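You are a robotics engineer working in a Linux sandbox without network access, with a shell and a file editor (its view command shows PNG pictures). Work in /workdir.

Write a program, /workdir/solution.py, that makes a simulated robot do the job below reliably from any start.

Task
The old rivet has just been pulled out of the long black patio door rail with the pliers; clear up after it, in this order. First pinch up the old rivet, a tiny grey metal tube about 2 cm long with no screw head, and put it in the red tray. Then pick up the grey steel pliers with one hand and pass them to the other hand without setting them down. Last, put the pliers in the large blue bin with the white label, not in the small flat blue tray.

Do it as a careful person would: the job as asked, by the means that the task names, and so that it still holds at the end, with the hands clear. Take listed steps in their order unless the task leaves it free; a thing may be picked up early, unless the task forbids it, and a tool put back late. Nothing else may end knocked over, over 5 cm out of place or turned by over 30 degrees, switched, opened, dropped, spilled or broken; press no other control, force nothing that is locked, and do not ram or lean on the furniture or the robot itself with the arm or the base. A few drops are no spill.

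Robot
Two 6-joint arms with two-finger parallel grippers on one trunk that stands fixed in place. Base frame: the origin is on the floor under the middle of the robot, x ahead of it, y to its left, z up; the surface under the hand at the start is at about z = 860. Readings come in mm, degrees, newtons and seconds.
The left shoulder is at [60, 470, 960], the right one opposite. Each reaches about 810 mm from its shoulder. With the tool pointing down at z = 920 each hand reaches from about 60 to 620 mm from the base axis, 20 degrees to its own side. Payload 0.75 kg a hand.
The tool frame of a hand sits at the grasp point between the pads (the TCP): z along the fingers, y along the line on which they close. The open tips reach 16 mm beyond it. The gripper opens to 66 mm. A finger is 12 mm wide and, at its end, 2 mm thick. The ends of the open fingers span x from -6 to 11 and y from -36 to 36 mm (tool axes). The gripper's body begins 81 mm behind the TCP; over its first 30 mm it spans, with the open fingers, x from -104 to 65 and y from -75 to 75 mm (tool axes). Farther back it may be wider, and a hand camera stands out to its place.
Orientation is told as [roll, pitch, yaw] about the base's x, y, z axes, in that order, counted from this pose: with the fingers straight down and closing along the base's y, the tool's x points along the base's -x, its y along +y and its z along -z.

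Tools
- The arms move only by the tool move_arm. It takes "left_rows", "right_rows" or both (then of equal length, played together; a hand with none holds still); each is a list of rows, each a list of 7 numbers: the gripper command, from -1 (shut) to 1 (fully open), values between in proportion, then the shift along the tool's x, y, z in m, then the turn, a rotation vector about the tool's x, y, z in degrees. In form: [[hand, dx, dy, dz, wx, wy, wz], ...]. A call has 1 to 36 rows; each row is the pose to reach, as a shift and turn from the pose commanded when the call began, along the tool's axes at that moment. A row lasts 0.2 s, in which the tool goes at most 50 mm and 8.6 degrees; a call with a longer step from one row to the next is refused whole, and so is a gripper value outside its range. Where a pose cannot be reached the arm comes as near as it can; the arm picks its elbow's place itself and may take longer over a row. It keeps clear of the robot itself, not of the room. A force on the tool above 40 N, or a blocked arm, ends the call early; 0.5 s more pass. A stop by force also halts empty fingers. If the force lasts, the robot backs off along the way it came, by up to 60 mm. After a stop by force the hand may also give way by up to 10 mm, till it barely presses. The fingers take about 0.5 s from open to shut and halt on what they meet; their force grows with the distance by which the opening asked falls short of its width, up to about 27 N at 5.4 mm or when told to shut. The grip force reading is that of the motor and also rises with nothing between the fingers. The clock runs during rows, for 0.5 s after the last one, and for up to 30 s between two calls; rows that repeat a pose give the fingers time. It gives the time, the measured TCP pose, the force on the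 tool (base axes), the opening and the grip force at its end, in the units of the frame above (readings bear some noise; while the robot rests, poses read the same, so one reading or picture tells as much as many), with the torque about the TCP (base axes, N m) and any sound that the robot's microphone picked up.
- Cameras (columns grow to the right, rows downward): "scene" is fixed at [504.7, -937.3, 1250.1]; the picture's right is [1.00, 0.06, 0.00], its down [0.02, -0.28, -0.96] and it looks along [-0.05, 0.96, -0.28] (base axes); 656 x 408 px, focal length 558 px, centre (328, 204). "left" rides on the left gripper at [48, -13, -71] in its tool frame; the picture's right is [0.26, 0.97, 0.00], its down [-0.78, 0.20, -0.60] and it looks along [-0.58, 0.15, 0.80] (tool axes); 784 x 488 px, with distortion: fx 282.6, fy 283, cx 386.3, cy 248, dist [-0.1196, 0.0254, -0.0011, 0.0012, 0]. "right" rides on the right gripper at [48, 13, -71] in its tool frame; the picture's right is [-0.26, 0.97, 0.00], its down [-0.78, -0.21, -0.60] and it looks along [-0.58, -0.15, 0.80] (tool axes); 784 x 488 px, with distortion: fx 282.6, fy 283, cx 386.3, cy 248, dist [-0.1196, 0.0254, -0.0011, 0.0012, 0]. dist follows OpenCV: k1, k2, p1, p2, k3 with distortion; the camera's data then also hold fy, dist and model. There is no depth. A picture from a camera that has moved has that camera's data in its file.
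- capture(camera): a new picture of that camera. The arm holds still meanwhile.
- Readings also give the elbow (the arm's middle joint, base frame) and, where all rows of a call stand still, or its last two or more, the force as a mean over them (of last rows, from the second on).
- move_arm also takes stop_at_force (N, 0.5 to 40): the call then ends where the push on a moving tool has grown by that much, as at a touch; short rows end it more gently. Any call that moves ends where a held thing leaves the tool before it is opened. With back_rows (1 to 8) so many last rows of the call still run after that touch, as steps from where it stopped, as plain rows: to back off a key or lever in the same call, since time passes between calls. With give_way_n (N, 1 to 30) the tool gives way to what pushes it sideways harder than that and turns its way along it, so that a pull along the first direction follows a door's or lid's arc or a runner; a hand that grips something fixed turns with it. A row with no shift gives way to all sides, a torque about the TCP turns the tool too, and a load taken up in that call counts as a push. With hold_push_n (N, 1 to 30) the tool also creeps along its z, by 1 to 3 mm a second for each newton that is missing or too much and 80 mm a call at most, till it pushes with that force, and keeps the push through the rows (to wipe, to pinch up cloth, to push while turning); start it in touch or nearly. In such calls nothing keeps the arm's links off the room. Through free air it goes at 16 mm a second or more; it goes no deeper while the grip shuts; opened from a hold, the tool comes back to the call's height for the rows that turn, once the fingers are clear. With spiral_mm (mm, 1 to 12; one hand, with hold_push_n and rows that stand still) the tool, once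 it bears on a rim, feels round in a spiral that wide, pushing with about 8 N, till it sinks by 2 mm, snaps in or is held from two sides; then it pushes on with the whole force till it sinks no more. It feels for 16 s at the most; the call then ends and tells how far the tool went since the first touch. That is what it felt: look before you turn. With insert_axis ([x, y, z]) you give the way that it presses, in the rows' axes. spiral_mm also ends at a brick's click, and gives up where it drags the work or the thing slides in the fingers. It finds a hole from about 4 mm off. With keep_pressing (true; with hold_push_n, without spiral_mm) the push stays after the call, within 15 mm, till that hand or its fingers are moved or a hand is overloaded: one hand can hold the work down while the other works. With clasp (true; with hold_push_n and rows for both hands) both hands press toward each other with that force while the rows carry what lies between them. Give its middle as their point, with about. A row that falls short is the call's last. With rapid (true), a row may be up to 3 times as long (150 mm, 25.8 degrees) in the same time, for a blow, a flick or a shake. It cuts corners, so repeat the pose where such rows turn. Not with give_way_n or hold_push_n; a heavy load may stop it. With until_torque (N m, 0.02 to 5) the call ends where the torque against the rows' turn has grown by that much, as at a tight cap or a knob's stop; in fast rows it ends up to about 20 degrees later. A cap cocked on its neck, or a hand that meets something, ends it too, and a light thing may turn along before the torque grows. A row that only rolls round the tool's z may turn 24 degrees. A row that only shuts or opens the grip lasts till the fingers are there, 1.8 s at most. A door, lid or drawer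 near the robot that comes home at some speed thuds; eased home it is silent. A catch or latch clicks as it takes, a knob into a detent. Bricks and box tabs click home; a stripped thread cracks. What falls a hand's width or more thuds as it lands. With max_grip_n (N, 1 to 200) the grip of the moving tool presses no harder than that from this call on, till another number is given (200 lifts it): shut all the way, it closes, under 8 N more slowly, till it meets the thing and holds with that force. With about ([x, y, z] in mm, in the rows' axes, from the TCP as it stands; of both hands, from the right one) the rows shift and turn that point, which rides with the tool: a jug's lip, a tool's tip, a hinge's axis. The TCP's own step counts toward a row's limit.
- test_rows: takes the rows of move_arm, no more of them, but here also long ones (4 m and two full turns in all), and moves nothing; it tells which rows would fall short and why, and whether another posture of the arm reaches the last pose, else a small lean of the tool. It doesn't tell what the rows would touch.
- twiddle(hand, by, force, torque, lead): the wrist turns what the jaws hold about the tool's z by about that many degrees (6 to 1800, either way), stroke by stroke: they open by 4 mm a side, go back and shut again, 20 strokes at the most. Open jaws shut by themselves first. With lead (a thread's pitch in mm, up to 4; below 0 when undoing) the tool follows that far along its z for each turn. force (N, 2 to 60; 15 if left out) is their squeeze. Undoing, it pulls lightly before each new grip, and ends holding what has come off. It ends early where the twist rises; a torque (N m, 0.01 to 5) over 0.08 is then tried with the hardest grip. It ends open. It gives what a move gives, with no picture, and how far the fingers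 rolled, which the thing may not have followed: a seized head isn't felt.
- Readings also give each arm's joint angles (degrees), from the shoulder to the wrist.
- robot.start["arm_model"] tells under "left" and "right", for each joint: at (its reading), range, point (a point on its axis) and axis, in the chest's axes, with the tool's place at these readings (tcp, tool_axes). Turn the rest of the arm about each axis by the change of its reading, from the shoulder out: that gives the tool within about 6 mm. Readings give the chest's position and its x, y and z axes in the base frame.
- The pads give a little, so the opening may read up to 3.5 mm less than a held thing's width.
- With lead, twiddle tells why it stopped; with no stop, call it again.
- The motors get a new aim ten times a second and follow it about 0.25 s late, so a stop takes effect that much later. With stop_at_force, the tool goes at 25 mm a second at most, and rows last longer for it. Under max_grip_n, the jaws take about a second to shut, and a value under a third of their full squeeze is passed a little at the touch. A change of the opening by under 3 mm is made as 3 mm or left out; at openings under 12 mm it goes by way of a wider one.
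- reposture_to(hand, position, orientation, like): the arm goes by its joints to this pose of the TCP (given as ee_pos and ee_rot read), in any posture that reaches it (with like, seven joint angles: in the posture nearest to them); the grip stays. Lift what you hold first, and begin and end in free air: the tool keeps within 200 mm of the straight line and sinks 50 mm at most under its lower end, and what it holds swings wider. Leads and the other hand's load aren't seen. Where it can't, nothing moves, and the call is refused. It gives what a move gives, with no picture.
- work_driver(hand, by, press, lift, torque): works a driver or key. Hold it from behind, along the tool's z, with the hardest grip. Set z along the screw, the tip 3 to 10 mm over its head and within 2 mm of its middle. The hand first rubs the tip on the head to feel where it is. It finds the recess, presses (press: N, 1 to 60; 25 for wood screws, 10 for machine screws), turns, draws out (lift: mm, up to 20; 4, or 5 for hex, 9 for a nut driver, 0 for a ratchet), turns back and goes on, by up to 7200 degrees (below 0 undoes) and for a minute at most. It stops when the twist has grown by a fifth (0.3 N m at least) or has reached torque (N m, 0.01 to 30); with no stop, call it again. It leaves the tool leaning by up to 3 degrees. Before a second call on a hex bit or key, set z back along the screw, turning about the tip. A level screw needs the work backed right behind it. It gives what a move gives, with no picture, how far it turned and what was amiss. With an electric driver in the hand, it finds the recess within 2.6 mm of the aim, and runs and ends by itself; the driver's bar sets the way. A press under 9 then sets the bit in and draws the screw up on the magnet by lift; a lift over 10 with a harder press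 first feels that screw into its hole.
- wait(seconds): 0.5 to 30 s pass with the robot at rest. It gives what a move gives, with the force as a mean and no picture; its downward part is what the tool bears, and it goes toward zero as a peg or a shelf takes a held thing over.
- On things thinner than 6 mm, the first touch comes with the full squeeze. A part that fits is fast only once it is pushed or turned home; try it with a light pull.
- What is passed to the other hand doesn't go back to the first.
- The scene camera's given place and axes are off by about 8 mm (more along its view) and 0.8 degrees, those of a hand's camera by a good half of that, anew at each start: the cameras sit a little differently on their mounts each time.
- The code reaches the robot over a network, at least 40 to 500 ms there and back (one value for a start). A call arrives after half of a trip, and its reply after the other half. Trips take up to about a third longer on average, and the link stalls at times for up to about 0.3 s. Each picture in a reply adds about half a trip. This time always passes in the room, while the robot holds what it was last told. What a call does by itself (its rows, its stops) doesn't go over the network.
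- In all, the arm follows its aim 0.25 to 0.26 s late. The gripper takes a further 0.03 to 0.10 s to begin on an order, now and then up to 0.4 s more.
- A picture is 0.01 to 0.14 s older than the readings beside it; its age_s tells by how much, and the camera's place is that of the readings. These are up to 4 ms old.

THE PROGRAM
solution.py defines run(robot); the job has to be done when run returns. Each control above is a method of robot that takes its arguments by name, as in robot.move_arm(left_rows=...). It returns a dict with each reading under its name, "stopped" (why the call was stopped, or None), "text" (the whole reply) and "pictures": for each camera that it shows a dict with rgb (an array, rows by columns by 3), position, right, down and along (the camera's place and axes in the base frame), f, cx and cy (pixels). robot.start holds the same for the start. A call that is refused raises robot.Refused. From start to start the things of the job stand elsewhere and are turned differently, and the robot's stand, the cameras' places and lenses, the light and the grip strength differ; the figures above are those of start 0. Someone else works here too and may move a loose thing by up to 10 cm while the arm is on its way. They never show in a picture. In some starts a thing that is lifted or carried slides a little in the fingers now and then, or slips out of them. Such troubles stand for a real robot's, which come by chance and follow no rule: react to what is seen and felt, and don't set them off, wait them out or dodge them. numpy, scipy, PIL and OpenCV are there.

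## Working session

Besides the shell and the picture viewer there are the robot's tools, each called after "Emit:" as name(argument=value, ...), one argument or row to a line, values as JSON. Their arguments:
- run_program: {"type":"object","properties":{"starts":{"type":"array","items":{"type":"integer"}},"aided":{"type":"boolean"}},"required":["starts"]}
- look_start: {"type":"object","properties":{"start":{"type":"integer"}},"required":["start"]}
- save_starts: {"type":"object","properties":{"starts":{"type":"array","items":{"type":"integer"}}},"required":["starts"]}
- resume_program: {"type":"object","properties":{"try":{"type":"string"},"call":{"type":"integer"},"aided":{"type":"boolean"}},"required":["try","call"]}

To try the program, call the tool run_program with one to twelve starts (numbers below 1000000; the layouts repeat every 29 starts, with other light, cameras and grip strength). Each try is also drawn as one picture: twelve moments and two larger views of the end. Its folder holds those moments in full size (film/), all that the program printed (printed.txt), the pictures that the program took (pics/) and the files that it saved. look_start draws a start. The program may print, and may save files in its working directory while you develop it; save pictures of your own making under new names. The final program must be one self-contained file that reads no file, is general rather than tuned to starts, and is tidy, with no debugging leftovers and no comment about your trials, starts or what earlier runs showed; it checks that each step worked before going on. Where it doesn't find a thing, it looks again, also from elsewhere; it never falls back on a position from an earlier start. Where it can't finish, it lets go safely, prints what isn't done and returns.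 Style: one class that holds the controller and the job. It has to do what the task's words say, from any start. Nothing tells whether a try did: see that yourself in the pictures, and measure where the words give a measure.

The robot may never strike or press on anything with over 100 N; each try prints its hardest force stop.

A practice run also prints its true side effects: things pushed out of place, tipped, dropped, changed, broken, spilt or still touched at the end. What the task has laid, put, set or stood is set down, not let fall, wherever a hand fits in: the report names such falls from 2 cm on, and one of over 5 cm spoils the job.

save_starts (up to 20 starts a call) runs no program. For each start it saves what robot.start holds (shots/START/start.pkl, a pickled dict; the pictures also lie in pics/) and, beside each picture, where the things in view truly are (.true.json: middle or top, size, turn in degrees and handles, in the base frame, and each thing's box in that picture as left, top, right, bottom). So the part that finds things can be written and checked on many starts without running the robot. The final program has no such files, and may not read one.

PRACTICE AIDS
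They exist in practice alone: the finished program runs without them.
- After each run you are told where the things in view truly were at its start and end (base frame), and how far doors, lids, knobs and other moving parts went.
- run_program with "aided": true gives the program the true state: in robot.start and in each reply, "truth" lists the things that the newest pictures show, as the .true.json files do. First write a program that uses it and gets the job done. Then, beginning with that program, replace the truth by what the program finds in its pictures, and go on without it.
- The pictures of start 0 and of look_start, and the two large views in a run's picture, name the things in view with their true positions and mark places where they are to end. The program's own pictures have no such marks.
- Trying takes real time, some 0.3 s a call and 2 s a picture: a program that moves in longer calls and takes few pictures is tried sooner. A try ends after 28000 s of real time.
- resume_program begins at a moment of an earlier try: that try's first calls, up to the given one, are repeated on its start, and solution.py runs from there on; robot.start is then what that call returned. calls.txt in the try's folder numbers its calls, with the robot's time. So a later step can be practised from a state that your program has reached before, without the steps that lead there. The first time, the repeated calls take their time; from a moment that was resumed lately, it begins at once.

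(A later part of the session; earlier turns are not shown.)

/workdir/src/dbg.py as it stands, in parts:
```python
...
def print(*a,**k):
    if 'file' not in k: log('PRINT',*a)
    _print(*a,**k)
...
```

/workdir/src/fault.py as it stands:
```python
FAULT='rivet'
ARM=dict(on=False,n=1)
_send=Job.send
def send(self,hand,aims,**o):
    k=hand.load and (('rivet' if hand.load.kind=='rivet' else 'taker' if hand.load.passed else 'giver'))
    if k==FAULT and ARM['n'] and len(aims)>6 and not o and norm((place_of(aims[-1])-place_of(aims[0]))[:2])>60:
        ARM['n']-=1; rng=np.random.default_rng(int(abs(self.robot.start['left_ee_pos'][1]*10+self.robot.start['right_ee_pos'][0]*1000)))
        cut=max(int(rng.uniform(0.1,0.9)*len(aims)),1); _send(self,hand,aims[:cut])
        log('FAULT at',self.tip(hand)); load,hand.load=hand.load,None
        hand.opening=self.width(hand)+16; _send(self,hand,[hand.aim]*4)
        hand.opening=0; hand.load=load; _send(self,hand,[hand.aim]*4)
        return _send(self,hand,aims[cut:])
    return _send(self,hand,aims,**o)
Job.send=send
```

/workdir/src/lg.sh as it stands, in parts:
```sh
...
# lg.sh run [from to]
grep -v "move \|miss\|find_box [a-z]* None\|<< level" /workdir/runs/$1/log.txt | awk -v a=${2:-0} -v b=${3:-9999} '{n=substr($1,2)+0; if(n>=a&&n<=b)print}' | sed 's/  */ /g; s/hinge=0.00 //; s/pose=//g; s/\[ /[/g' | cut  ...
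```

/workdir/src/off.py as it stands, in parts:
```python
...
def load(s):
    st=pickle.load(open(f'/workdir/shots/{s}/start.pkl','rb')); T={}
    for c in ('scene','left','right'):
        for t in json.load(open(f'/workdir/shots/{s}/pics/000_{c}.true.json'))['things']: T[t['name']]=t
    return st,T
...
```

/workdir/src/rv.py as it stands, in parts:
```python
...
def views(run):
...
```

```bash
cd /workdir/src; sed -n '/>> pinch_rivet/,/>> locate_box/p' ../runs/016_start5/log.txt | grep -v "find_box [a-z]* None" | sed 's/  */ /g; s/hinge=0.00 //; s/pose=//g; s/\[ /[/g' | cut -c1-190 | head -90
```

```text
[3] >> pinch_rivet right <[369.6 17.9 860. ] [0. 0. 178.7]>
[3] << rivet_grasp {tool=<[-1.3 0. 17. ] [180. 5. -0.]> opening=22.00 widths=(1.5, 7.5) cost=0.13}
[3] >> approach right <[370.8 17.9 877. ] [-180. 5. 178.7]> 22.00
[4] move r t 18.00 [358.3, 17.9, 1006.6] [6.9, -10.1, -1.4] F [11.7, 20.9, 6.7] w 66.10 66.10 g 0.00 
[4] miss [-0.3 1.4 0.2] q [60 40 41 -6 89 61]
[5] find_box bin {<[539. 118.1 854.7] [-0.4 -0.2 -3.5]> shown=0.70 fit=0.73 gain=9.49}
[5] << level <[538.6 119.1 854.9] [-0. -0. -3.5]> [-0.7 2. 0. ]
[5] find_box tray {<[437.9 -165.1 860.6] [-0.2 0.3 37.2]> shown=0.50 fit=0.98 gain=10.66}
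[5] << approach True
[6] move r t 21.80 [366.6, 17.7, 935.5] [1.2, -7.2, -1.5] F [-10.2, -18.0, -6.1] w 66.10 21.60 g 0.00 
[6] miss [0.6 -0.2 3.7] q [60 47 41 -6 88 61]
[7] move r t 23.70 [365.8, 17.8, 932.4] [0.9, -7.0, -1.5] F [-7.3, -11.5, -3.6] w 66.10 21.60 g 0.00 
[7] miss [-0.2 -0.1 0.6] q [60 47 41 -6 88 61]
[8] find_rivet <[369. 23.3 860. ] [0. 0. 179.3]>
[9] move r t 26.10 [369.5, 24.0, 894.7] [1.0, -7.1, -0.5] F [9.1, 14.6, 1.6] w 66.10 21.60 g 0.10 
[9] miss [0.8 0.7 -0.2] q [60 50 43 -6 83 61]
[10] find_rivet <[369.1 24. 860. ] [0. 0. 179.3]>
[11] move r t 28.10 [371.0, 25.7, 883.5] [1.3, -7.2, -0.9] F [1.5, 3.2, 6.3] w 66.10 21.60 g 0.20 
[11] miss [0.9 1.9 4.5] q [60 51 44 -6 81 61]
[12] move r t 29.10 [370.3, 24.7, 877.4] [1.1, -7.1, -0.9] F [3.2, 5.9, 4.0] w 66.10 21.60 g 0.10 
[13] move r t 30.10 [370.5, 23.7, 874.8] [0.5, -7.0, -0.8] F [-9.3, -15.2, 2.3] w 66.10 21.80 g 0.40 
[14] move r t 31.00 [370.6, 23.7, 874.8] [0.6, -7.0, -0.8] F [-6.8, -11.8, 5.1] w 66.10 22.00 g 0.70 
[15] move r t 32.00 [370.7, 23.8, 874.7] [0.5, -7.0, -0.8] F [-10.1, -16.3, 7.5] w 66.10 22.00 g 0.60 
[15] << touch None
[16] move r t 33.50 [371.3, 22.4, 874.6] [0.1, -6.9, -0.8] F [-11.1, -19.8, 6.3] w 66.10 4.00 g 21.00 
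[16] << seize 4.00 True
[16] << pinch_rivet None
[16] >> bring right tray (130, 38)
[16] << rivet_drop {tool=<[440. -163.4 885. ] [-180. 0. -141.1]> cost=0.00}
[16] >> skim right <[440. -163.4 923. ] [-180. 0. -141.1]>
[17] move r t 36.10 [370.5, 22.0, 914.7] [1.0, -7.5, -0.7] F [16.2, 27.6, 3.6] w 66.10 3.80 g 21.10 
[17] miss [-0.6 -0.1 -8.5] q [60 48 41 -6 86 61]
[18] move r t 38.30 [371.0, 22.7, 926.2] [1.8, -7.9, -0.8] F [5.4, 9.8, 1.8] w 66.10 3.80 g 20.80 
[18] miss [-0. 0.8 3. ] q [60 48 41 -6 86 61]
[19] move r t 42.20 [439.8, -150.5, 928.6] [-0.5, -2.8, 36.2] F [16.4, 14.7, 0.8] w 66.10 3.80 g 21.30 
[19] FAULT at [437.8 -151.9 912.2]
[20] move r t 43.80 [439.5, -151.6, 928.1] [-0.5, -3.0, 36.2] F [9.7, 8.0, -2.3] w 66.10 19.80 g 0.10 
[21] move r t 45.40 [439.1, -151.9, 928.8] [-0.4, -2.8, 36.2] F [0.6, 1.2, -6.7] w 66.10 0.00 g 15.90 
[21] PRINT Trying again: the rivet slipped out of the right hand.
[21] >> locate_rivet
[22] move r t 47.50 [436.9, -153.9, 992.3] [-0.1, -3.2, 36.1] F [-11.1, -9.7, -6.7] w 66.10 0.00 g 16.90 
[22] miss [-1.9 -1.5 5.9] q [40 26 67 -1 84 4]
[23] move r t 49.70 [415.9, -142.2, 1034.6] [-0.6, 2.9, 40.0] F [-10.2, -10.1, -9.1] w 66.10 65.50 g 0.20 
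[23] miss [-0.6 -0.9 1.3] q [43 29 53 -1 101 3]
[24] find_box tray {<[464. -89.2 854.4] [-0.1 1.4 37.1]> shown=0.92 fit=1.00 gain=18.51}
[24] << level <[467.1 -86.2 856.1] [-0. 0. 37.1]> [0.2 1. 0. ]
[24] find_box bin {<[546.9 122. 853.3] [-0.8 0.2 -4.6]> shown=0.54 fit=0.70 gain=3.72}
[24] foreign_area tray 114
[24] << locate_rivet <[467.1 -86.2 856.1] [-0. 0. 37.1]>
[24] << persist True
[24] >> persist 3
[24] >> locate_box bin left
```

View /workdir/runs/016_start5/film.png

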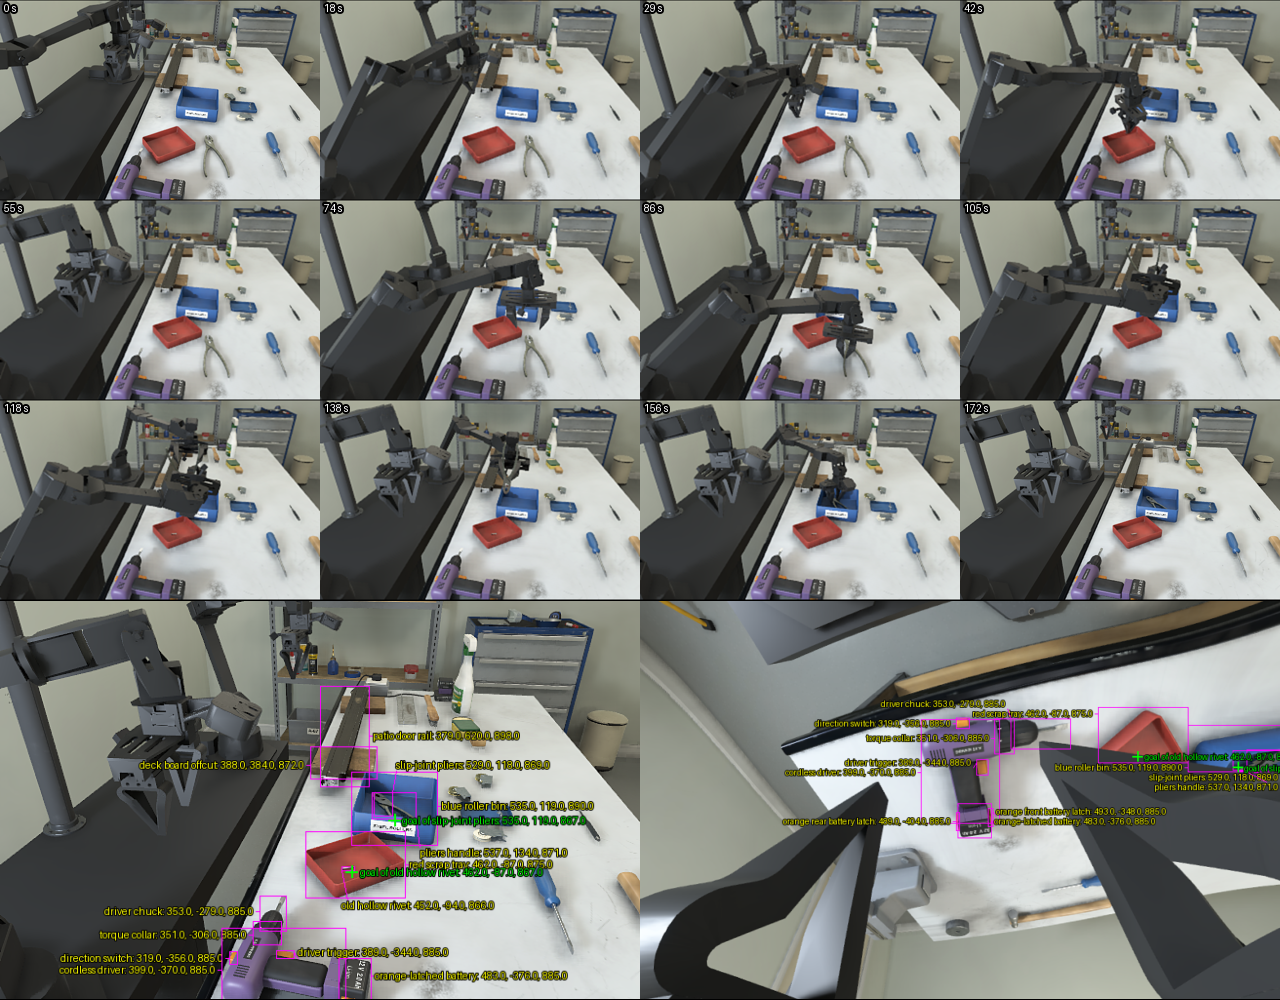

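```bash
cd /workdir/src; cat > t33.py <<'E'
import pickle,sys,numpy as np
for run in sys.argv[2:]:
    V=pickle.load(open(f'/workdir/runs/{run}/views.pkl','rb')); last={}
    for v in V:
        for n in sys.argv[1].split(','):
            t=[x for k,x in (v['truth'] or {}).items() if n in k and 'handle' not in k]
            if t:
                c=np.round(t[0]['centre']); 
                if n not in last or np.abs(c-last[n]).max()>3: print(run,v['call'],n,c,{k:x for k,x in t[0].items() if 'turn' in k or 'yaw' in k}); last[n]=c
E
python3 t33.py 'scrap tray' 016_start5 015_start5 016_start6 015_start6; ls ../runs/016_start5 ../runs/016_start5/film; sed -n 17,26p ../runs/016_start5/calls.txt | cut -c1-250; grep -n "FAULT" -A8 ../runs/016_start6/log.txt | grep -v miss | cut -c1-170
```

```text
016_start5 0 scrap tray [ 440. -164.  875.] {'yaw': 38.0}
016_start5 24 scrap tray [462. -87. 875.] {'yaw': 38.0}
015_start5 0 scrap tray [ 440. -164.  875.] {'yaw': 38.0}
016_start6 0 scrap tray [ 406. -191.  875.] {'yaw': 65.0}
016_start6 7 scrap tray [ 433. -238.  875.] {'yaw': 66.0}
015_start6 0 scrap tray [ 406. -191.  875.] {'yaw': 65.0}
015_start6 6 scrap tray [ 463. -192.  875.] {'yaw': 64.0}
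../runs/016_start5:
calls.txt
film
film.png
log.txt
pics
printed.txt
solution.py
views.pkl

../runs/016_start5/film:
00_0s.png
01_18s.png
02_29s.png
03_42s.png
04_55s.png
05_74s.png
06_86s.png
07_105s.png
08_118s.png
09_138s.png
10_156s.png
11_172s.png
17 36.1 s move_arm
18 38.3 s move_arm
19 42.2 s move_arm
20 43.8 s move_arm
21 45.4 s move_arm
22 47.5 s move_arm
23 49.7 s move_arm
24 49.9 s capture
25 54.6 s move_arm
26 58.4 s move_arm
57:[17] FAULT at [ 406.5 -191.2  904.1]
58-[18]     move r t 46.50 [408.0, -189.3, 920.7] [0.3, 1.3, 47.6] F [11.9, 9.9, -3.0] w 66.00 19.50 g 0.00  
59-[19]     move r t 48.10 [407.9, -189.5, 920.9] [0.3, 1.3, 47.6] F [13.2, 11.1, -2.1] w 66.00 0.00 g 22.00  
60-[19] PRINT Trying again: the rivet slipped out of the right hand.
61-[19] >> locate_rivet
62-[20]     move r t 50.30 [407.5, -188.5, 985.9] [0.7, 1.4, 47.6] F [12.9, 11.1, 3.9] w 66.00 0.00 g 21.70  
64-[21]     move r t 52.50 [400.8, -173.2, 1037.4] [1.2, 6.2, 38.8] F [8.6, 5.9, 4.1] w 66.00 66.00 g 0.00  
```

```bash
cd /workdir/src; python3 - <<'E'
import cv2,numpy as np,glob
d='/workdir/runs/016_start5/'
print(sorted(glob.glob(d+'pics/*.png'))[:40])
ims=[cv2.imread(d+'film/'+f) for f in ('02_29s.png','03_42s.png','04_55s.png')]
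print(ims[0].shape)
h,w=ims[0].shape[:2]
cv2.imwrite('m.png',np.hstack([cv2.resize(i[int(h*.4):int(h*.95),int(w*.38):int(w*.78)],None,fx=2,fy=2,interpolation=cv2.INTER_CUBIC) for i in ims]))
E
```

```text
['/workdir/runs/016_start5/pics/000_left.png', '/workdir/runs/016_start5/pics/000_right.png', '/workdir/runs/016_start5/pics/000_scene.png', '/workdir/runs/016_start5/pics/004_right.png', '/workdir/runs/016_start5/pics/007_right.png', '/workdir/runs/016_start5/pics/011_right.png', '/workdir/runs/016_start5/pics/013_right.png', '/workdir/runs/016_start5/pics/031_right.png', '/workdir/runs/016_start5/pics/035_left.png', '/workdir/runs/016_start5/pics/039_right.png', '/workdir/runs/016_start5/pics/042_right.png', '/workdir/runs/016_start5/pics/044_right.png', '/workdir/runs/016_start5/pics/048_right.png', '/workdir/runs/016_start5/pics/060_left.png', '/workdir/runs/016_start5/pics/064_left.png', '/workdir/runs/016_start5/pics/066_left.png', '/workdir/runs/016_start5/pics/068_left.png', '/workdir/runs/016_start5/pics/077_left.png', '/workdir/runs/016_start5/pics/080_left.png', '/workdir/runs/016_start5/pics/082_left.png', '/workdir/runs/016_start5/pics/091_left.png']
(400, 640, 3)
```

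View /workdir/src/m.png

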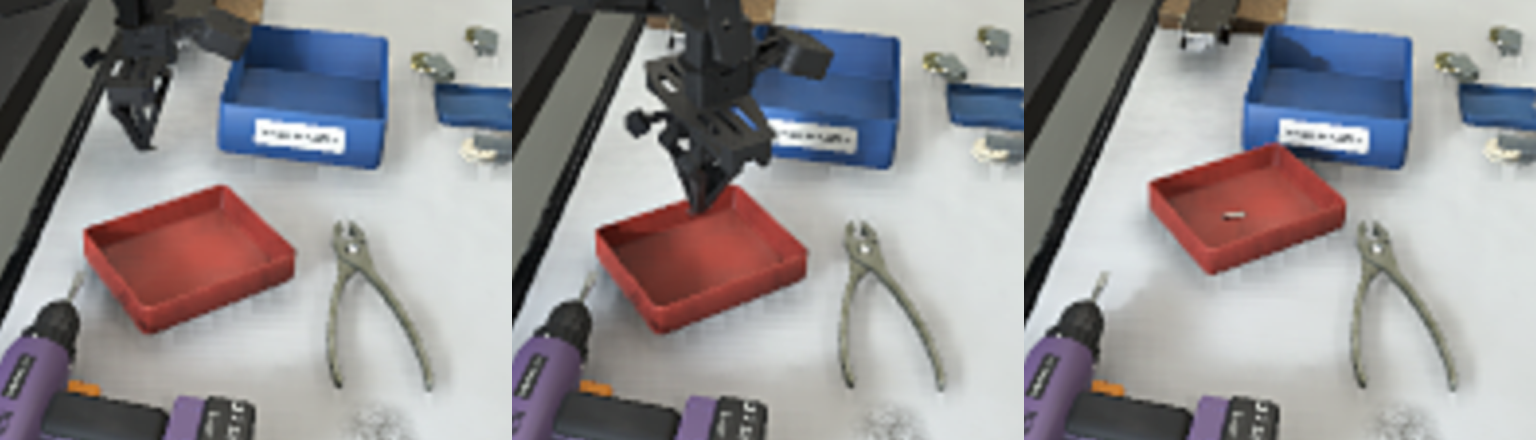

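```bash
cd /workdir; cat > solution.py <<'E'
def run(robot):
    def show(tag):
        r=robot.capture(camera='scene')
        print(tag,r['time_s'],r['right_ee_pos'],[(t['name'][:9],t['centre'],t.get('yaw')) for t in r['truth'] if 'scrap' in t['name'] or 'rivet' in t['name']])
    show('begin')
    robot.move_arm(right_rows=[[-1,0,0,-0.02*k,0,0,0] for k in (1,2,3,3)]); show('risen')
    robot.move_arm(right_rows=[[1,0,0,-0.02*k,0,0,0] for k in (1,2,2,2)]); show('higher')
    robot.wait(seconds=3); show('later')
E
```

```text
(no output)
```

Emit:
resume_program(
  try="016_start5",
  call=21,
  aided=true,
)

```text
start 5: the program crashed; ended at 45 s after 1 calls; force stops 0; side effects: scrap tray was pushed out of place; old hollow rivet was let fall 5 cm into its place; picture: runs/017_start5/film.png
truly, at the start (base frame, mm): old hollow rivet middle [370.0, 20.0, 862.0], turned -90.0 degrees; red scrap tray middle [440.0, -164.0, 875.0], turned 38.0 degrees; slip-joint pliers middle [601.0, -180.0, 866.0], turned 103.0 degrees; blue roller bin middle [535.0, 119.0, 890.0], turned -3.0 degrees; old slotted screw middle [379.0, 204.0, 898.0], turned 0.0 degrees; worn door roller middle [369.0, 242.0, 896.0], turned -91.0 degrees; worn wheel at the rail's vice end middle [360.0, 263.0, 897.0], turned to 0.0 degrees (shut 0.0, open 360.0); driver chuck middle [353.0, -279.0, 885.0], turned to -0.0 degrees (shut 0.0, open 360.0); torque collar middle [351.0, -306.0, 885.0], turned to 80.0 degrees (shut 0.0, open 240.0); direction switch middle [319.0, -356.0, 885.0], slid to 14.0 (shut 0.0, open 14.0); driver trigger middle [389.0, -344.0, 885.0], slid to -0.0 (shut 0.0, open 8.0); cordless driver middle [399.0, -370.0, 885.0], turned 86.0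 degrees; deck board offcut middle [388.0, 384.0, 872.0], turned -90.0 degrees; pliers handle middle [574.0, -174.0, 864.0], turned to 11.0 degrees (shut 0.0, open 26.0); orange-latched battery middle [483.0, -376.0, 885.0], turned 86.0 degrees
truly, at the end (base frame, mm): old hollow rivet middle [452.0, -94.0, 866.0], turned 115.0 degrees; red scrap tray middle [462.0, -87.0, 875.0], turned 38.0 degrees; slip-joint pliers middle [601.0, -180.0, 866.0], turned 103.0 degrees; blue roller bin middle [535.0, 119.0, 890.0], turned -3.0 degrees; pliers handle middle [574.0, -174.0, 864.0], turned to 11.0 degrees (shut 0.0, open 26.0); driver chuck middle [353.0, -279.0, 885.0], turned to -0.0 degrees (shut 0.0, open 360.0); torque collar middle [351.0, -306.0, 885.0], turned to 80.0 degrees (shut 0.0, open 240.0); driver trigger middle [389.0, -344.0, 885.0], slid to -0.0 (shut 0.0, open 8.0); cordless driver middle [399.0, -370.0, 885.0], turned 86.0 degrees; orange-latched battery middle [483.0, -376.0, 885.0], turned 86.0 degrees; direction switch middle [319.0, -356.0, 885.0], slid to 14.0 (shut 0.0, open 14.0); worn wheel at the rail's vice end middle [360.0, 263.0, 897.0], turned to 0.0 degrees (shut 0.0, open 360.0); deck board offcut middle [388.0, 384.0, 872.0], turned -90.0 degrees; old slotted screw middle [379.0, 204.0, 898.0], turned 0.0 degrees; nylon roller wheel middle [715.0, 62.0, 867.0], turned to -0.0 degrees (shut 0.0, open 360.0); patio door rail middle [379.0, 620.0, 898.0], turned -90.0 degrees
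truly, parts that move: worn wheel at the rail's vice end turns from 0 (shut) to 360 (open) degrees: 0 at the start, 0 to 0 on the way, 0 at the end; driver chuck turns from 0 (shut) to 360 (open) degrees: -0 at the start, -0 to -0 on the way, -0 at the end; torque collar turns from 0 (shut) to 240 (open) degrees: 80 at the start, 80 to 80 on the way, 80 at the end; direction switch slides from 0 (shut) to 14 (open) mm: 14 at the start, 14 to 14 on the way, 14 at the end; driver trigger slides from 0 (shut) to 8 (open) mm: -0 at the start, -0 to -0 on the way, -0 at the end; pliers handle turns from 0 (shut) to 26 (open) degrees: 11 at the start, 11 to 11 on the way, 11 at the end; nylon roller wheel turns from 0 (shut) to 360 (open) degrees: -0 at the start, -0 to -0 on the way, -0 at the end
Traceback (most recent call last):
  File "solution.py", line 5, in run
    show('begin')
    ~~~~^^^^^^^^^
  File "solution.py", line 4, in show
    print(tag,r['time_s'],r['right_ee_pos'],[(t['name'][:9],t['centre'],t.get('yaw')) for t in r['truth'] if 'scrap' in t['name'] or 'rivet' in t['name']])
              ~^^^^^^^^^^
KeyError: 'time_s'
```

```bash
cd /workdir; cat > solution.py <<'E'
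def run(robot):
    def show(tag,rep):
        r=robot.capture(camera='right')
        print(tag,rep.get('time_s'),rep.get('right_ee_pos'),[l for l in rep['text'].split('\n') if 'ound' in l],[(t['name'][:9],t['centre'],t.get('yaw')) for t in r['truth'] if 'scrap' in t['name'] or 'rivet' in t['name']])
    show('begin',robot.start)
    show('held',robot.wait(seconds=4))
    show('opened',robot.move_arm(right_rows=[[-0.4,0,0,0,0,0,0]]*2))
    show('later',robot.wait(seconds=3))
E
```

```text
(no output)
```

Emit:
resume_program(
  try="016_start5",
  call=19,
  aided=true,
)

```text
start 5: the program ran to its end; ended at 52 s after 7 calls; force stops 0; side effects: old hollow rivet was let fall 5 cm into its place; picture: runs/018_start5/film.png
truly, at the start (base frame, mm): old hollow rivet middle [370.0, 20.0, 862.0], turned -90.0 degrees; red scrap tray middle [440.0, -164.0, 875.0], turned 38.0 degrees; slip-joint pliers middle [601.0, -180.0, 866.0], turned 103.0 degrees; blue roller bin middle [535.0, 119.0, 890.0], turned -3.0 degrees; old slotted screw middle [379.0, 204.0, 898.0], turned 0.0 degrees; worn door roller middle [369.0, 242.0, 896.0], turned -91.0 degrees; worn wheel at the rail's vice end middle [360.0, 263.0, 897.0], turned to 0.0 degrees (shut 0.0, open 360.0); driver chuck middle [353.0, -279.0, 885.0], turned to -0.0 degrees (shut 0.0, open 360.0); torque collar middle [351.0, -306.0, 885.0], turned to 80.0 degrees (shut 0.0, open 240.0); direction switch middle [319.0, -356.0, 885.0], slid to 14.0 (shut 0.0, open 14.0); driver trigger middle [389.0, -344.0, 885.0], slid to -0.0 (shut 0.0, open 8.0); cordless driver middle [399.0, -370.0, 885.0], turned 86.0 degrees; deck board offcut middle [388.0, 384.0, 872.0], turned -90.0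 degrees; pliers handle middle [574.0, -174.0, 864.0], turned to 11.0 degrees (shut 0.0, open 26.0); orange-latched battery middle [483.0, -376.0, 885.0], turned 86.0 degrees
truly, at the end (base frame, mm): old hollow rivet middle [436.0, -161.0, 866.0], turned -7.0 degrees; red scrap tray middle [440.0, -164.0, 875.0], turned 38.0 degrees; slip-joint pliers middle [601.0, -180.0, 866.0], turned 103.0 degrees; blue roller bin middle [535.0, 119.0, 890.0], turned -3.0 degrees; pliers handle middle [574.0, -174.0, 864.0], turned to 11.0 degrees (shut 0.0, open 26.0); driver chuck middle [353.0, -279.0, 885.0], turned to -0.0 degrees (shut 0.0, open 360.0); torque collar middle [351.0, -306.0, 885.0], turned to 80.0 degrees (shut 0.0, open 240.0); driver trigger middle [389.0, -344.0, 885.0], slid to -0.0 (shut 0.0, open 8.0); cordless driver middle [399.0, -370.0, 885.0], turned 86.0 degrees; orange-latched battery middle [483.0, -376.0, 885.0], turned 86.0 degrees; direction switch middle [319.0, -356.0, 885.0], slid to 14.0 (shut 0.0, open 14.0); worn wheel at the rail's vice end middle [360.0, 263.0, 897.0], turned to 0.0 degrees (shut 0.0, open 360.0); deck board offcut middle [388.0, 384.0, 872.0], turned -90.0 degrees; old slotted screw middle [379.0, 204.0, 898.0], turned 0.0 degrees; nylon roller wheel middle [715.0, 62.0, 867.0], turned to -0.0 degrees (shut 0.0, open 360.0); patio door rail middle [379.0, 620.0, 898.0], turned -90.0 degrees
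truly, parts that move: worn wheel at the rail's vice end turns from 0 (shut) to 360 (open) degrees: 0 at the start, 0 to 0 on the way, 0 at the end; driver chuck turns from 0 (shut) to 360 (open) degrees: -0 at the start, -0 to -0 on the way, -0 at the end; torque collar turns from 0 (shut) to 240 (open) degrees: 80 at the start, 80 to 80 on the way, 80 at the end; direction switch slides from 0 (shut) to 14 (open) mm: 14 at the start, 14 to 14 on the way, 14 at the end; driver trigger slides from 0 (shut) to 8 (open) mm: -0 at the start, -0 to -0 on the way, -0 at the end; pliers handle turns from 0 (shut) to 26 (open) degrees: 11 at the start, 11 to 11 on the way, 11 at the end; nylon roller wheel turns from 0 (shut) to 360 (open) degrees: -0 at the start, -0 to -0 on the way, -0 at the end
begin 42.2 [439.8, -150.6, 928.9] [] [('old hollo', [438.0, -155.0, 917.0], -54.0), ('red scrap', [440.0, -164.0, 875.0], 38.0)]
held 46.9 [439.7, -151.2, 928.7] [] [('old hollo', [438.0, -155.0, 917.0], -54.0), ('red scrap', [440.0, -164.0, 875.0], 38.0)]
opened 48.2 [439.5, -151.4, 928.4] [] [('old hollo', [436.0, -161.0, 866.0], -7.0), ('red scrap', [440.0, -164.0, 875.0], 38.0)]
later 51.9 [439.3, -151.7, 928.8] [] [('old hollo', [436.0, -161.0, 866.0], -7.0), ('red scrap', [440.0, -164.0, 875.0], 38.0)]
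```

```bash
cd /workdir/src; grep -n "STOP" -B7 ../runs/016_start14/log.txt | grep -v "find_box" | sed 's/  */ /g' | cut -c1-190; sed -i "s/^FAULT=.*/FAULT='giver'/" fault.py;  python3 build.py geo.py see.py plan.py ctl.py dbg.py fault.py
```

```text
198-[63] << stowing 6.40 {held=<[ 27.8 -0. -10.8] [180. 36. 0.]> tool=<[473.3 26.5 896.6] [-174.5 25.9 -136. ]> fall=22.84 cost=13.78}
199-[63] >> pass_pliers right
200-[63] << stowing 66.00 {held=<[33.6 -0. 5.2] [180. 4. -0.]> tool=<[473.3 67.3 878. ] [-180. 4. 146.7]> fall=6.33 cost=1.27}
201-[63] << meeting <[ 505.6 -46.9 1143.8] [-35.4 -65.6 -54.6]>
202-[64] move r t 157.30 [646.9, -409.1, 1007.9] [-11.9, 11.7, 126.0] F [31.9, 5.0, 6.1] w 66.00 6.40 g 33.10 
203-[64] miss [ 0.5 -1.9 -7.2] q [ 8 39 41 -5 83 -120]
204-[65] move r t 158.70 [643.4, -398.4, 1011.6] [-13.7, 8.9, 122.9] F [-18.6, -2.0, -7.2] w 66.00 6.40 g 33.10 stopped in row 4 (right hand): the force on the tool passed its limit at 40 N 
205:[65] STOP stopped in row 4 (right hand): the force on the tool passed its limit at 40 N (the readings are from after the stop); the commanded pose is now the measured one | right joints 
206-[65] PRINT Trying again: stopped in row 4 (right hand): the force on the tool passed its limit at 40 N (the readings are from after the stop); the commanded pose is now the measured one.
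207-[65] << stowing 66.00 {held=<[33.6 -0. 5.2] [180. 4. -0.]> tool=<[473.3 67.3 878. ] [-180. 4. 146.7]> fall=6.33 cost=1.27}
208-[65] << stowing 6.40 {held=<[ 27.8 -0. -10.8] [180. 36. 0.]> tool=<[473.3 26.5 896.6] [-174.5 25.9 -136. ]> fall=22.84 cost=13.78}
209-[65] >> pass_pliers right
210-[65] << stowing 66.00 {held=<[33.6 -0. 5.2] [180. 4. -0.]> tool=<[473.3 67.3 878. ] [-180. 4. 146.7]> fall=6.33 cost=1.27}
211-[65] << meeting <[ 505.6 -46.9 1143.8] [-35.4 -65.6 -54.6]>
212-[66] move r t 160.70 [638.2, -387.4, 1013.2] [-14.7, 6.4, 119.8] F [-33.0, -4.3, -13.0] w 66.00 6.40 g 33.10 stopped in row 5 (right hand): the force on the tool passed its limit at 40 N
213:[66] STOP stopped in row 5 (right hand): the force on the tool passed its limit at 40 N (the readings are from after the stop); the commanded pose is now the measured one | right joints 
```

Emit:
run_program(
  starts=[0,3,7,12,17],
  aided=true,
)

```text
start 0: the program ran to its end; ended at 465 s after 163 calls; force stops 0; side effects: none; picture: runs/019_start0/film.png
truly, at the start (base frame, mm): old hollow rivet middle [370.0, -30.0, 862.0], turned -90.0 degrees; red scrap tray middle [428.0, -235.0, 875.0], turned 95.0 degrees; slip-joint pliers middle [610.0, -294.0, 866.0], turned -165.0 degrees; blue roller bin middle [510.0, -7.0, 890.0], turned 151.0 degrees; old slotted screw middle [379.0, 154.0, 898.0], turned 0.0 degrees; worn door roller middle [369.0, 192.0, 896.0], turned -91.0 degrees; worn wheel at the rail's vice end middle [359.0, 213.0, 897.0], turned to 0.0 degrees (shut 0.0, open 360.0); driver chuck middle [353.0, -328.0, 885.0], turned to -0.0 degrees (shut 0.0, open 360.0); torque collar middle [352.0, -356.0, 885.0], turned to 80.0 degrees (shut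 0.0, open 240.0); direction switch middle [319.0, -406.0, 885.0], slid to 14.0 (shut 0.0, open 14.0); driver trigger middle [389.0, -394.0, 885.0], slid to -0.0 (shut 0.0, open 8.0); cordless driver middle [399.0, -420.0, 885.0], turned 86.0 degrees; deck board offcut middle [388.0, 334.0, 872.0], turned -90.0 degrees; orange front battery latch middle [493.0, -398.0, 885.0], turned to -0.0 degrees (shut 0.0, open 7.0); orange-latched battery middle [483.0, -426.0, 885.0], turned 86.0 degrees
truly, at the end (base frame, mm): old hollow rivet middle [427.0, -236.0, 866.0], turned -60.0 degrees; red scrap tray middle [428.0, -235.0, 875.0], turned 95.0 degrees; slip-joint pliers middle [499.0, -11.0, 870.0], turned 99.0 degrees; blue roller bin middle [493.0, -17.0, 890.0], turned 151.0 degrees; direction switch middle [319.0, -406.0, 885.0], slid to 14.0 (shut 0.0, open 14.0); torque collar middle [352.0, -356.0, 885.0], turned to 80.0 degrees (shut 0.0, open 240.0); driver chuck middle [353.0, -328.0, 885.0], turned to -0.0 degrees (shut 0.0, open 360.0); cordless driver middle [399.0, -420.0, 885.0], turned 86.0 degrees; driver trigger middle [389.0, -394.0, 885.0], slid to -0.0 (shut 0.0, open 8.0); deck board offcut middle [388.0, 334.0, 872.0], turned -90.0 degrees; patio door rail middle [379.0, 570.0, 898.0], turned -90.0 degrees; orange front battery latch middle [493.0, -398.0, 885.0], turned to -0.0 degrees (shut 0.0, open 7.0); orange-latched battery middle [483.0, -426.0, 885.0], turned 86.0 degrees
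truly, parts that move: worn wheel at the rail's vice end turns from 0 (shut) to 360 (open) degrees: 0 at the start, 0 to 0 on the way, 0 at the end; driver chuck turns from 0 (shut) to 360 (open) degrees: -0 at the start, -0 to -0 on the way, -0 at the end; torque collar turns from 0 (shut) to 240 (open) degrees: 80 at the start, 80 to 80 on the way, 80 at the end; direction switch slides from 0 (shut) to 14 (open) mm: 14 at the start, 14 to 14 on the way, 14 at the end; driver trigger slides from 0 (shut) to 8 (open) mm: -0 at the start, -0 to -0 on the way, -0 at the end; orange front battery latch turns from 0 (shut) to 7 (open) degrees: -0 at the start, -0 to -0 on the way, -0 at the end; nylon roller wheel turns from 0 (shut) to 360 (open) degrees: -0 at the start, -0 to -0 on the way, -0 at the end; pliers handle turns from 0 (shut) to 26 (open) degrees: 11 at the start, -0 to 26 on the way, 0 at the end
Trying again: the pliers slipped out of the right hand.
Done: put the rivet in the red tray
Done: pass the pliers to the other hand
Done: put the pliers in the blue bin
Done: take the hands clear

start 3: the program ran to its end; ended at 300 s after 107 calls; force stops 0; side effects: none; picture: runs/019_start3/film.png
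truly, at the start (base frame, mm): old hollow rivet middle [370.0, -80.0, 862.0], turned -90.0 degrees; red scrap tray middle [396.0, -200.0, 875.0], turned 26.0 degrees; slip-joint pliers middle [704.0, -307.0, 866.0], turned 114.0 degrees; blue roller bin middle [548.0, 13.0, 890.0], turned -1.0 degrees; old slotted screw middle [379.0, 104.0, 898.0], turned 0.0 degrees; worn door roller middle [369.0, 142.0, 896.0], turned -91.0 degrees; worn wheel at the rail's vice end middle [359.0, 163.0, 897.0], turned to 0.0 degrees (shut 0.0, open 360.0); driver chuck middle [353.0, -378.0, 885.0], turned to -0.0 degrees (shut 0.0, open 360.0); torque collar middle [352.0, -406.0, 885.0], turned to 80.0 degrees (shut 0.0, open 240.0); deck board offcut middle [388.0, 284.0, 872.0], turned -90.0 degrees; direction switch middle [319.0, -456.0, 885.0], slid to 14.0 (shut 0.0, open 14.0); driver trigger middle [389.0, -444.0, 885.0], slid to -0.0 (shut 0.0, open 8.0); cordless driver middle [399.0, -470.0, 885.0], turned 86.0 degrees; orange front battery latch middle [493.0, -448.0, 885.0], turned to -0.0 degrees (shut 0.0, open 7.0); orange-latched battery middle [483.0, -476.0, 885.0], turned 86.0 degrees
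truly, at the end (base frame, mm): old hollow rivet middle [408.0, -248.0, 866.0], turned 113.0 degrees; red scrap tray middle [407.0, -244.0, 875.0], turned 6.0 degrees; slip-joint pliers middle [571.0, 17.0, 870.0], turned 131.0 degrees; blue roller bin middle [569.0, 14.0, 890.0], turned 6.0 degrees; driver chuck middle [353.0, -378.0, 885.0], turned to -0.0 degrees (shut 0.0, open 360.0); torque collar middle [352.0, -406.0, 885.0], turned to 80.0 degrees (shut 0.0, open 240.0); direction switch middle [319.0, -456.0, 885.0], slid to 14.0 (shut 0.0, open 14.0); driver trigger middle [389.0, -444.0, 885.0], slid to -0.0 (shut 0.0, open 8.0); cordless driver middle [399.0, -470.0, 885.0], turned 86.0 degrees; patio door rail middle [379.0, 520.0, 898.0], turned -90.0 degrees; worn wheel at the rail's vice end middle [359.0, 163.0, 897.0], turned to 0.0 degrees (shut 0.0, open 360.0); orange front battery latch middle [493.0, -448.0, 885.0], turned to -0.0 degrees (shut 0.0, open 7.0); orange-latched battery middle [483.0, -476.0, 885.0], turned 86.0 degrees
truly, parts that move: worn wheel at the rail's vice end turns from 0 (shut) to 360 (open) degrees: 0 at the start, 0 to 0 on the way, 0 at the end; driver chuck turns from 0 (shut) to 360 (open) degrees: -0 at the start, -0 to -0 on the way, -0 at the end; torque collar turns from 0 (shut) to 240 (open) degrees: 80 at the start, 80 to 80 on the way, 80 at the end; direction switch slides from 0 (shut) to 14 (open) mm: 14 at the start, 14 to 14 on the way, 14 at the end; driver trigger slides from 0 (shut) to 8 (open) mm: -0 at the start, -0 to -0 on the way, -0 at the end; orange front battery latch turns from 0 (shut) to 7 (open) degrees: -0 at the start, -0 to -0 on the way, -0 at the end; nylon roller wheel turns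 from 0 (shut) to 360 (open) degrees: -0 at the start, -0 to -0 on the way, -0 at the end; pliers handle turns from 0 (shut) to 26 (open) degrees: 11 at the start, -0 to 26 on the way, 0 at the end
Trying again: the pliers slipped out of the right hand.
Done: put the rivet in the red tray
Done: pass the pliers to the other hand
Done: put the pliers in the blue bin
Done: take the hands clear

start 7: the program ran to its end; ended at 253 s after 93 calls; force stops 0; side effects: scrap tray was pushed out of place; picture: runs/019_start7/film.png
truly, at the start (base frame, mm): old hollow rivet middle [420.0, -80.0, 862.0], turned -90.0 degrees; red scrap tray middle [544.0, -230.0, 875.0], turned -85.0 degrees; slip-joint pliers middle [619.0, -357.0, 866.0], turned 9.0 degrees; blue roller bin middle [580.0, 0.0, 890.0], turned -90.0 degrees; old slotted screw middle [429.0, 104.0, 898.0], turned 0.0 degrees; worn door roller middle [419.0, 142.0, 896.0], turned -91.0 degrees; worn wheel at the rail's vice end middle [409.0, 163.0, 897.0], turned to 0.0 degrees (shut 0.0, open 360.0); driver chuck middle [403.0, -378.0, 885.0], turned to -0.0 degrees (shut 0.0, open 360.0); torque collar middle [402.0, -406.0, 885.0], turned to 80.0 degrees (shut 0.0, open 240.0); direction switch middle [369.0, -456.0, 885.0], slid to 14.0 (shut 0.0, open 14.0); driver trigger middle [439.0, -444.0, 885.0], slid to -0.0 (shut 0.0, open 8.0); deck board offcut middle [438.0, 284.0, 872.0], turned -90.0 degrees; cordless driver middle [449.0, -470.0, 885.0], turned 86.0 degrees; pliers handle middle [628.0, -332.0, 864.0], turned to 11.0 degrees (shut 0.0, open 26.0); orange-latched battery middle [533.0, -476.0, 885.0], turned 86.0 degrees
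truly, at the end (base frame, mm): old hollow rivet middle [563.0, -298.0, 866.0], turned 111.0 degrees; red scrap tray middle [559.0, -308.0, 875.0], turned -96.0 degrees; slip-joint pliers middle [572.0, 6.0, 869.0], turned 140.0 degrees; blue roller bin middle [583.0, 7.0, 890.0], turned -92.0 degrees; driver chuck middle [403.0, -378.0, 885.0], turned to -0.0 degrees (shut 0.0, open 360.0); torque collar middle [402.0, -406.0, 885.0], turned to 80.0 degrees (shut 0.0, open 240.0); direction switch middle [369.0, -456.0, 885.0], slid to 14.0 (shut 0.0, open 14.0); driver trigger middle [439.0, -444.0, 885.0], slid to -0.0 (shut 0.0, open 8.0); cordless driver middle [449.0, -470.0, 885.0], turned 86.0 degrees; deck board offcut middle [438.0, 284.0, 872.0], turned -90.0 degrees; patio door rail middle [429.0, 520.0, 898.0], turned -90.0 degrees; orange front battery latch middle [543.0, -448.0, 885.0], turned to -0.0 degrees (shut 0.0, open 7.0); orange-latched battery middle [533.0, -476.0, 885.0], turned 86.0 degrees; orange rear battery latch middle [539.0, -504.0, 885.0], turned to -0.0 degrees (shut 0.0, open 7.0)
truly, parts that move: worn wheel at the rail's vice end turns from 0 (shut) to 360 (open) degrees: 0 at the start, 0 to 0 on the way, 0 at the end; driver chuck turns from 0 (shut) to 360 (open) degrees: -0 at the start, -0 to -0 on the way, -0 at the end; torque collar turns from 0 (shut) to 240 (open) degrees: 80 at the start, 80 to 80 on the way, 80 at the end; direction switch slides from 0 (shut) to 14 (open) mm: 14 at the start, 14 to 14 on the way, 14 at the end; driver trigger slides from 0 (shut) to 8 (open) mm: -0 at the start, -0 to -0 on the way, -0 at the end; pliers handle turns from 0 (shut) to 26 (open) degrees: 11 at the start, -0 to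 11 on the way, 0 at the end; nylon roller wheel turns from 0 (shut) to 360 (open) degrees: -0 at the start, -0 to -0 on the way, -0 at the end; orange front battery latch turns from 0 (shut) to 7 (open) degrees: -0 at the start, -0 to -0 on the way, -0 at the end
Trying again: the pliers slipped out of the right hand.
Done: put the rivet in the red tray
Done: pass the pliers to the other hand
Done: put the pliers in the blue bin
Done: take the hands clear

start 12: the program ran to its end; ended at 312 s after 88 calls; force stops 0; side effects: pliers was dropped, not set down; slip-joint pliers was let fall 17 cm into its place; picture: runs/019_start12/film.png
truly, at the start (base frame, mm): red scrap tray middle [441.0, -207.0, 875.0], turned -2.0 degrees; slip-joint pliers middle [687.0, -344.0, 866.0], turned -178.0 degrees; blue roller bin middle [571.0, -38.0, 890.0], turned 95.0 degrees; old slotted screw middle [429.0, 104.0, 898.0], turned 0.0 degrees; worn wheel at the rail's vice end middle [409.0, 163.0, 897.0], turned to 0.0 degrees (shut 0.0, open 360.0); worn door roller middle [419.0, 142.0, 896.0], turned -91.0 degrees; driver chuck middle [403.0, -379.0, 885.0], turned to -0.0 degrees (shut 0.0, open 360.0); torque collar middle [401.0, -406.0, 885.0], turned to 80.0 degrees (shut 0.0, open 240.0); direction switch middle [369.0, -456.0, 885.0], slid to 14.0 (shut 0.0, open 14.0); deck board offcut middle [438.0, 284.0, 872.0], turned -90.0 degrees; cordless driver middle [449.0, -470.0, 885.0], turned 86.0 degrees; orange-latched battery middle [533.0, -476.0, 885.0], turned 86.0 degrees
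truly, at the end (base frame, mm): red scrap tray middle [441.0, -207.0, 875.0], turned -2.0 degrees; slip-joint pliers middle [488.0, -106.0, 921.0], turned 128.0 degrees; blue roller bin middle [569.0, -38.0, 890.0], turned 95.0 degrees; driver chuck middle [403.0, -379.0, 885.0], turned to -0.0 degrees (shut 0.0, open 360.0); torque collar middle [401.0, -406.0, 885.0], turned to 80.0 degrees (shut 0.0, open 240.0); direction switch middle [369.0, -456.0, 885.0], slid to 14.0 (shut 0.0, open 14.0); driver trigger middle [439.0, -444.0, 885.0], slid to -0.0 (shut 0.0, open 8.0); cordless driver middle [449.0, -470.0, 885.0], turned 86.0 degrees; deck board offcut middle [438.0, 284.0, 872.0], turned -90.0 degrees; patio door rail middle [429.0, 520.0, 898.0], turned -90.0 degrees; worn door roller middle [419.0, 142.0, 896.0], turned -91.0 degrees; old slotted screw middle [429.0, 104.0, 898.0], turned 0.0 degrees; orange front battery latch middle [543.0, -448.0, 885.0], turned to -0.0 degrees (shut 0.0, open 7.0); orange-latched battery middle [533.0, -476.0, 885.0], turned 86.0 degrees; orange rear battery latch middle [539.0, -504.0, 885.0], turned to -0.0 degrees (shut 0.0, open 7.0); pliers handle middle [501.0, -72.0, 910.0], turned to 23.8 degrees (shut 0.0, open 26.0)
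truly, parts that move: worn wheel at the rail's vice end turns from 0 (shut) to 360 (open) degrees: 0 at the start, 0 to 0 on the way, 0 at the end; driver chuck turns from 0 (shut) to 360 (open) degrees: -0 at the start, -0 to -0 on the way, -0 at the end; torque collar turns from 0 (shut) to 240 (open) degrees: 80 at the start, 80 to 80 on the way, 80 at the end; direction switch slides from 0 (shut) to 14 (open) mm: 14 at the start, 14 to 14 on the way, 14 at the end; nylon roller wheel turns from 0 (shut) to 360 (open) degrees: -0 at the start, -0 to -0 on the way, -0 at the end; pliers handle turns from 0 (shut) to 26 (open) degrees: 11 at the start, -0 to 26 on the way, 23.8 at the end; driver trigger slides from 0 (shut) to 8 (open) mm: -0 at the start, -0 to -0 on the way, -0 at the end; orange front battery latch turns from 0 (shut) to 7 (open) degrees: -0 at the start, -0 to -0 on the way, -0 at the end
Trying again: the pliers slipped out of the right hand.
Giving up: the pliers were not found.
Done: put the rivet in the red tray
Not done: pass the pliers to the other hand
Not done: put the pliers in the blue bin
Done: take the hands clear

start 17: the program ran to its end; ended at 300 s after 119 calls; force stops 0; side effects: none; picture: runs/019_start17/film.png
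truly, at the start (base frame, mm): old hollow rivet middle [370.0, 70.0, 862.0], turned -90.0 degrees; red scrap tray middle [468.0, -73.0, 875.0], turned -8.0 degrees; slip-joint pliers middle [680.0, -104.0, 866.0], turned 135.0 degrees; blue roller bin middle [545.0, 172.0, 890.0], turned 93.0 degrees; driver chuck middle [353.0, -229.0, 885.0], turned to -0.0 degrees (shut 0.0, open 360.0); old slotted screw middle [379.0, 254.0, 898.0], turned 0.0 degrees; torque collar middle [351.0, -256.0, 885.0], turned to 80.0 degrees (shut 0.0, open 240.0); worn wheel at the rail's vice end middle [360.0, 313.0, 897.0], turned to 0.0 degrees (shut 0.0, open 360.0); direction switch middle [319.0, -306.0, 885.0], slid to 14.0 (shut 0.0, open 14.0); driver trigger middle [389.0, -294.0, 885.0], slid to -0.0 (shut 0.0, open 8.0); cordless driver middle [399.0, -320.0, 885.0], turned 86.0 degrees; orange front battery latch middle [493.0, -298.0, 885.0], turned to -0.0 degrees (shut 0.0, open 7.0); orange-latched battery middle [483.0, -326.0, 885.0], turned 86.0 degrees; deck board offcut middle [388.0, 434.0, 872.0], turned -90.0 degrees; pliers handle middle [655.0, -112.0, 864.0], turned to 11.0 degrees (shut 0.0, open 26.0)
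truly, at the end (base frame, mm): old hollow rivet middle [467.0, -69.0, 866.0], turned 31.0 degrees; red scrap tray middle [459.0, -74.0, 875.0], turned -12.0 degrees; slip-joint pliers middle [542.0, 165.0, 869.0], turned 144.0 degrees; blue roller bin middle [545.0, 172.0, 890.0], turned 93.0 degrees; direction switch middle [319.0, -306.0, 885.0], slid to 14.0 (shut 0.0, open 14.0); cordless driver middle [399.0, -320.0, 885.0], turned 86.0 degrees; torque collar middle [351.0, -256.0, 885.0], turned to 80.0 degrees (shut 0.0, open 240.0); driver trigger middle [389.0, -294.0, 885.0], slid to -0.0 (shut 0.0, open 8.0); driver chuck middle [353.0, -229.0, 885.0], turned to -0.0 degrees (shut 0.0, open 360.0); deck board offcut middle [388.0, 434.0, 872.0], turned -90.0 degrees; orange rear battery latch middle [489.0, -354.0, 885.0], turned to -0.0 degrees (shut 0.0, open 7.0); orange-latched battery middle [483.0, -326.0, 885.0], turned 86.0 degrees; orange front battery latch middle [493.0, -298.0, 885.0], turned to -0.0 degrees (shut 0.0, open 7.0); patio door rail middle [379.0, 670.0, 898.0], turned -90.0 degrees; pliers handle middle [543.0, 183.0, 871.0], turned to 0.0 degrees (shut 0.0, open 26.0)
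truly, parts that move: driver chuck turns from 0 (shut) to 360 (open) degrees: -0 at the start, -0 to -0 on the way, -0 at the end; torque collar turns from 0 (shut) to 240 (open) degrees: 80 at the start, 80 to 80 on the way, 80 at the end; worn wheel at the rail's vice end turns from 0 (shut) to 360 (open) degrees: 0 at the start, 0 to 0 on the way, 0 at the end; direction switch slides from 0 (shut) to 14 (open) mm: 14 at the start, 14 to 14 on the way, 14 at the end; driver trigger slides from 0 (shut) to 8 (open) mm: -0 at the start, -0 to -0 on the way, -0 at the end; orange front battery latch turns from 0 (shut) to 7 (open) degrees: -0 at the start, -0 to -0 on the way, -0 at the end; pliers handle turns from 0 (shut) to 26 (open) degrees: 11 at the start, -0 to 26 on the way, 0 at the end; nylon roller wheel turns from 0 (shut) to 360 (open) degrees: -0 at the start, -0 to -0 on the way, -0 at the end
Trying again: the pliers slipped out of the right hand.
Done: put the rivet in the red tray
Done: pass the pliers to the other hand
Done: put the pliers in the blue bin
Done: take the hands clear
```

```bash
cd /workdir/runs; for d in 00*_start* 01[0-4]_start*; do if grep -q "slipped" $d/log.txt 2>/dev/null; then echo "== $d"; grep -n "PRINT.*slipped" -B9 $d/log.txt | grep "move\|seize\|PRINT\|>>" | sed 's/  */ /g' | cut -c1-210 | tail -5; fi; done
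```

```text
== 010_start17
157-[52] move r t 128.30 [439.8, -48.1, 1056.5] [109.0, -68.1, -35.5] F [7.5, 6.2, -2.7] w 66.10 6.10 g 32.30 
159-[53] move l t 134.90 [437.1, 93.0, 1115.5] [34.2, 78.1, 138.7] F [4.0, -2.3, 2.9] w 66.10 6.10 g 0.10 
161-[54] move l t 137.20 [450.6, 46.7, 1107.8] [34.4, 77.8, 139.2] F [-4.1, 3.0, -1.6] w 66.10 6.10 g 0.10 
164-[56] move l t 139.80 [457.2, 12.8, 1101.3] [33.5, 77.5, 138.1] F [1.1, -1.2, 0.0] w 66.10 0.00 g 0.00 stopped in row 4 (right hand): the held thing left the tool; the commanded pose is now the measured one 
166:[56] PRINT Trying again: the pliers slipped out of the right hand.
== 013_start103
167-[58] >> pass_pliers right
170-[59] move r t 140.50 [697.0, -294.4, 1002.5] [-32.8, 16.7, 112.5] F [8.4, 2.2, -1.5] w 66.00 6.40 g 24.80 
172-[60] move r t 145.40 [620.2, -196.4, 1054.3] [-20.4, -31.7, 83.0] F [-5.4, -2.8, -3.7] w 66.00 0.00 g 18.70 stopped in row 19 (right hand): the held thing left the tool; the commanded pose is now the measur
174:[60] PRINT Trying again: the pliers slipped out of the right hand.
```

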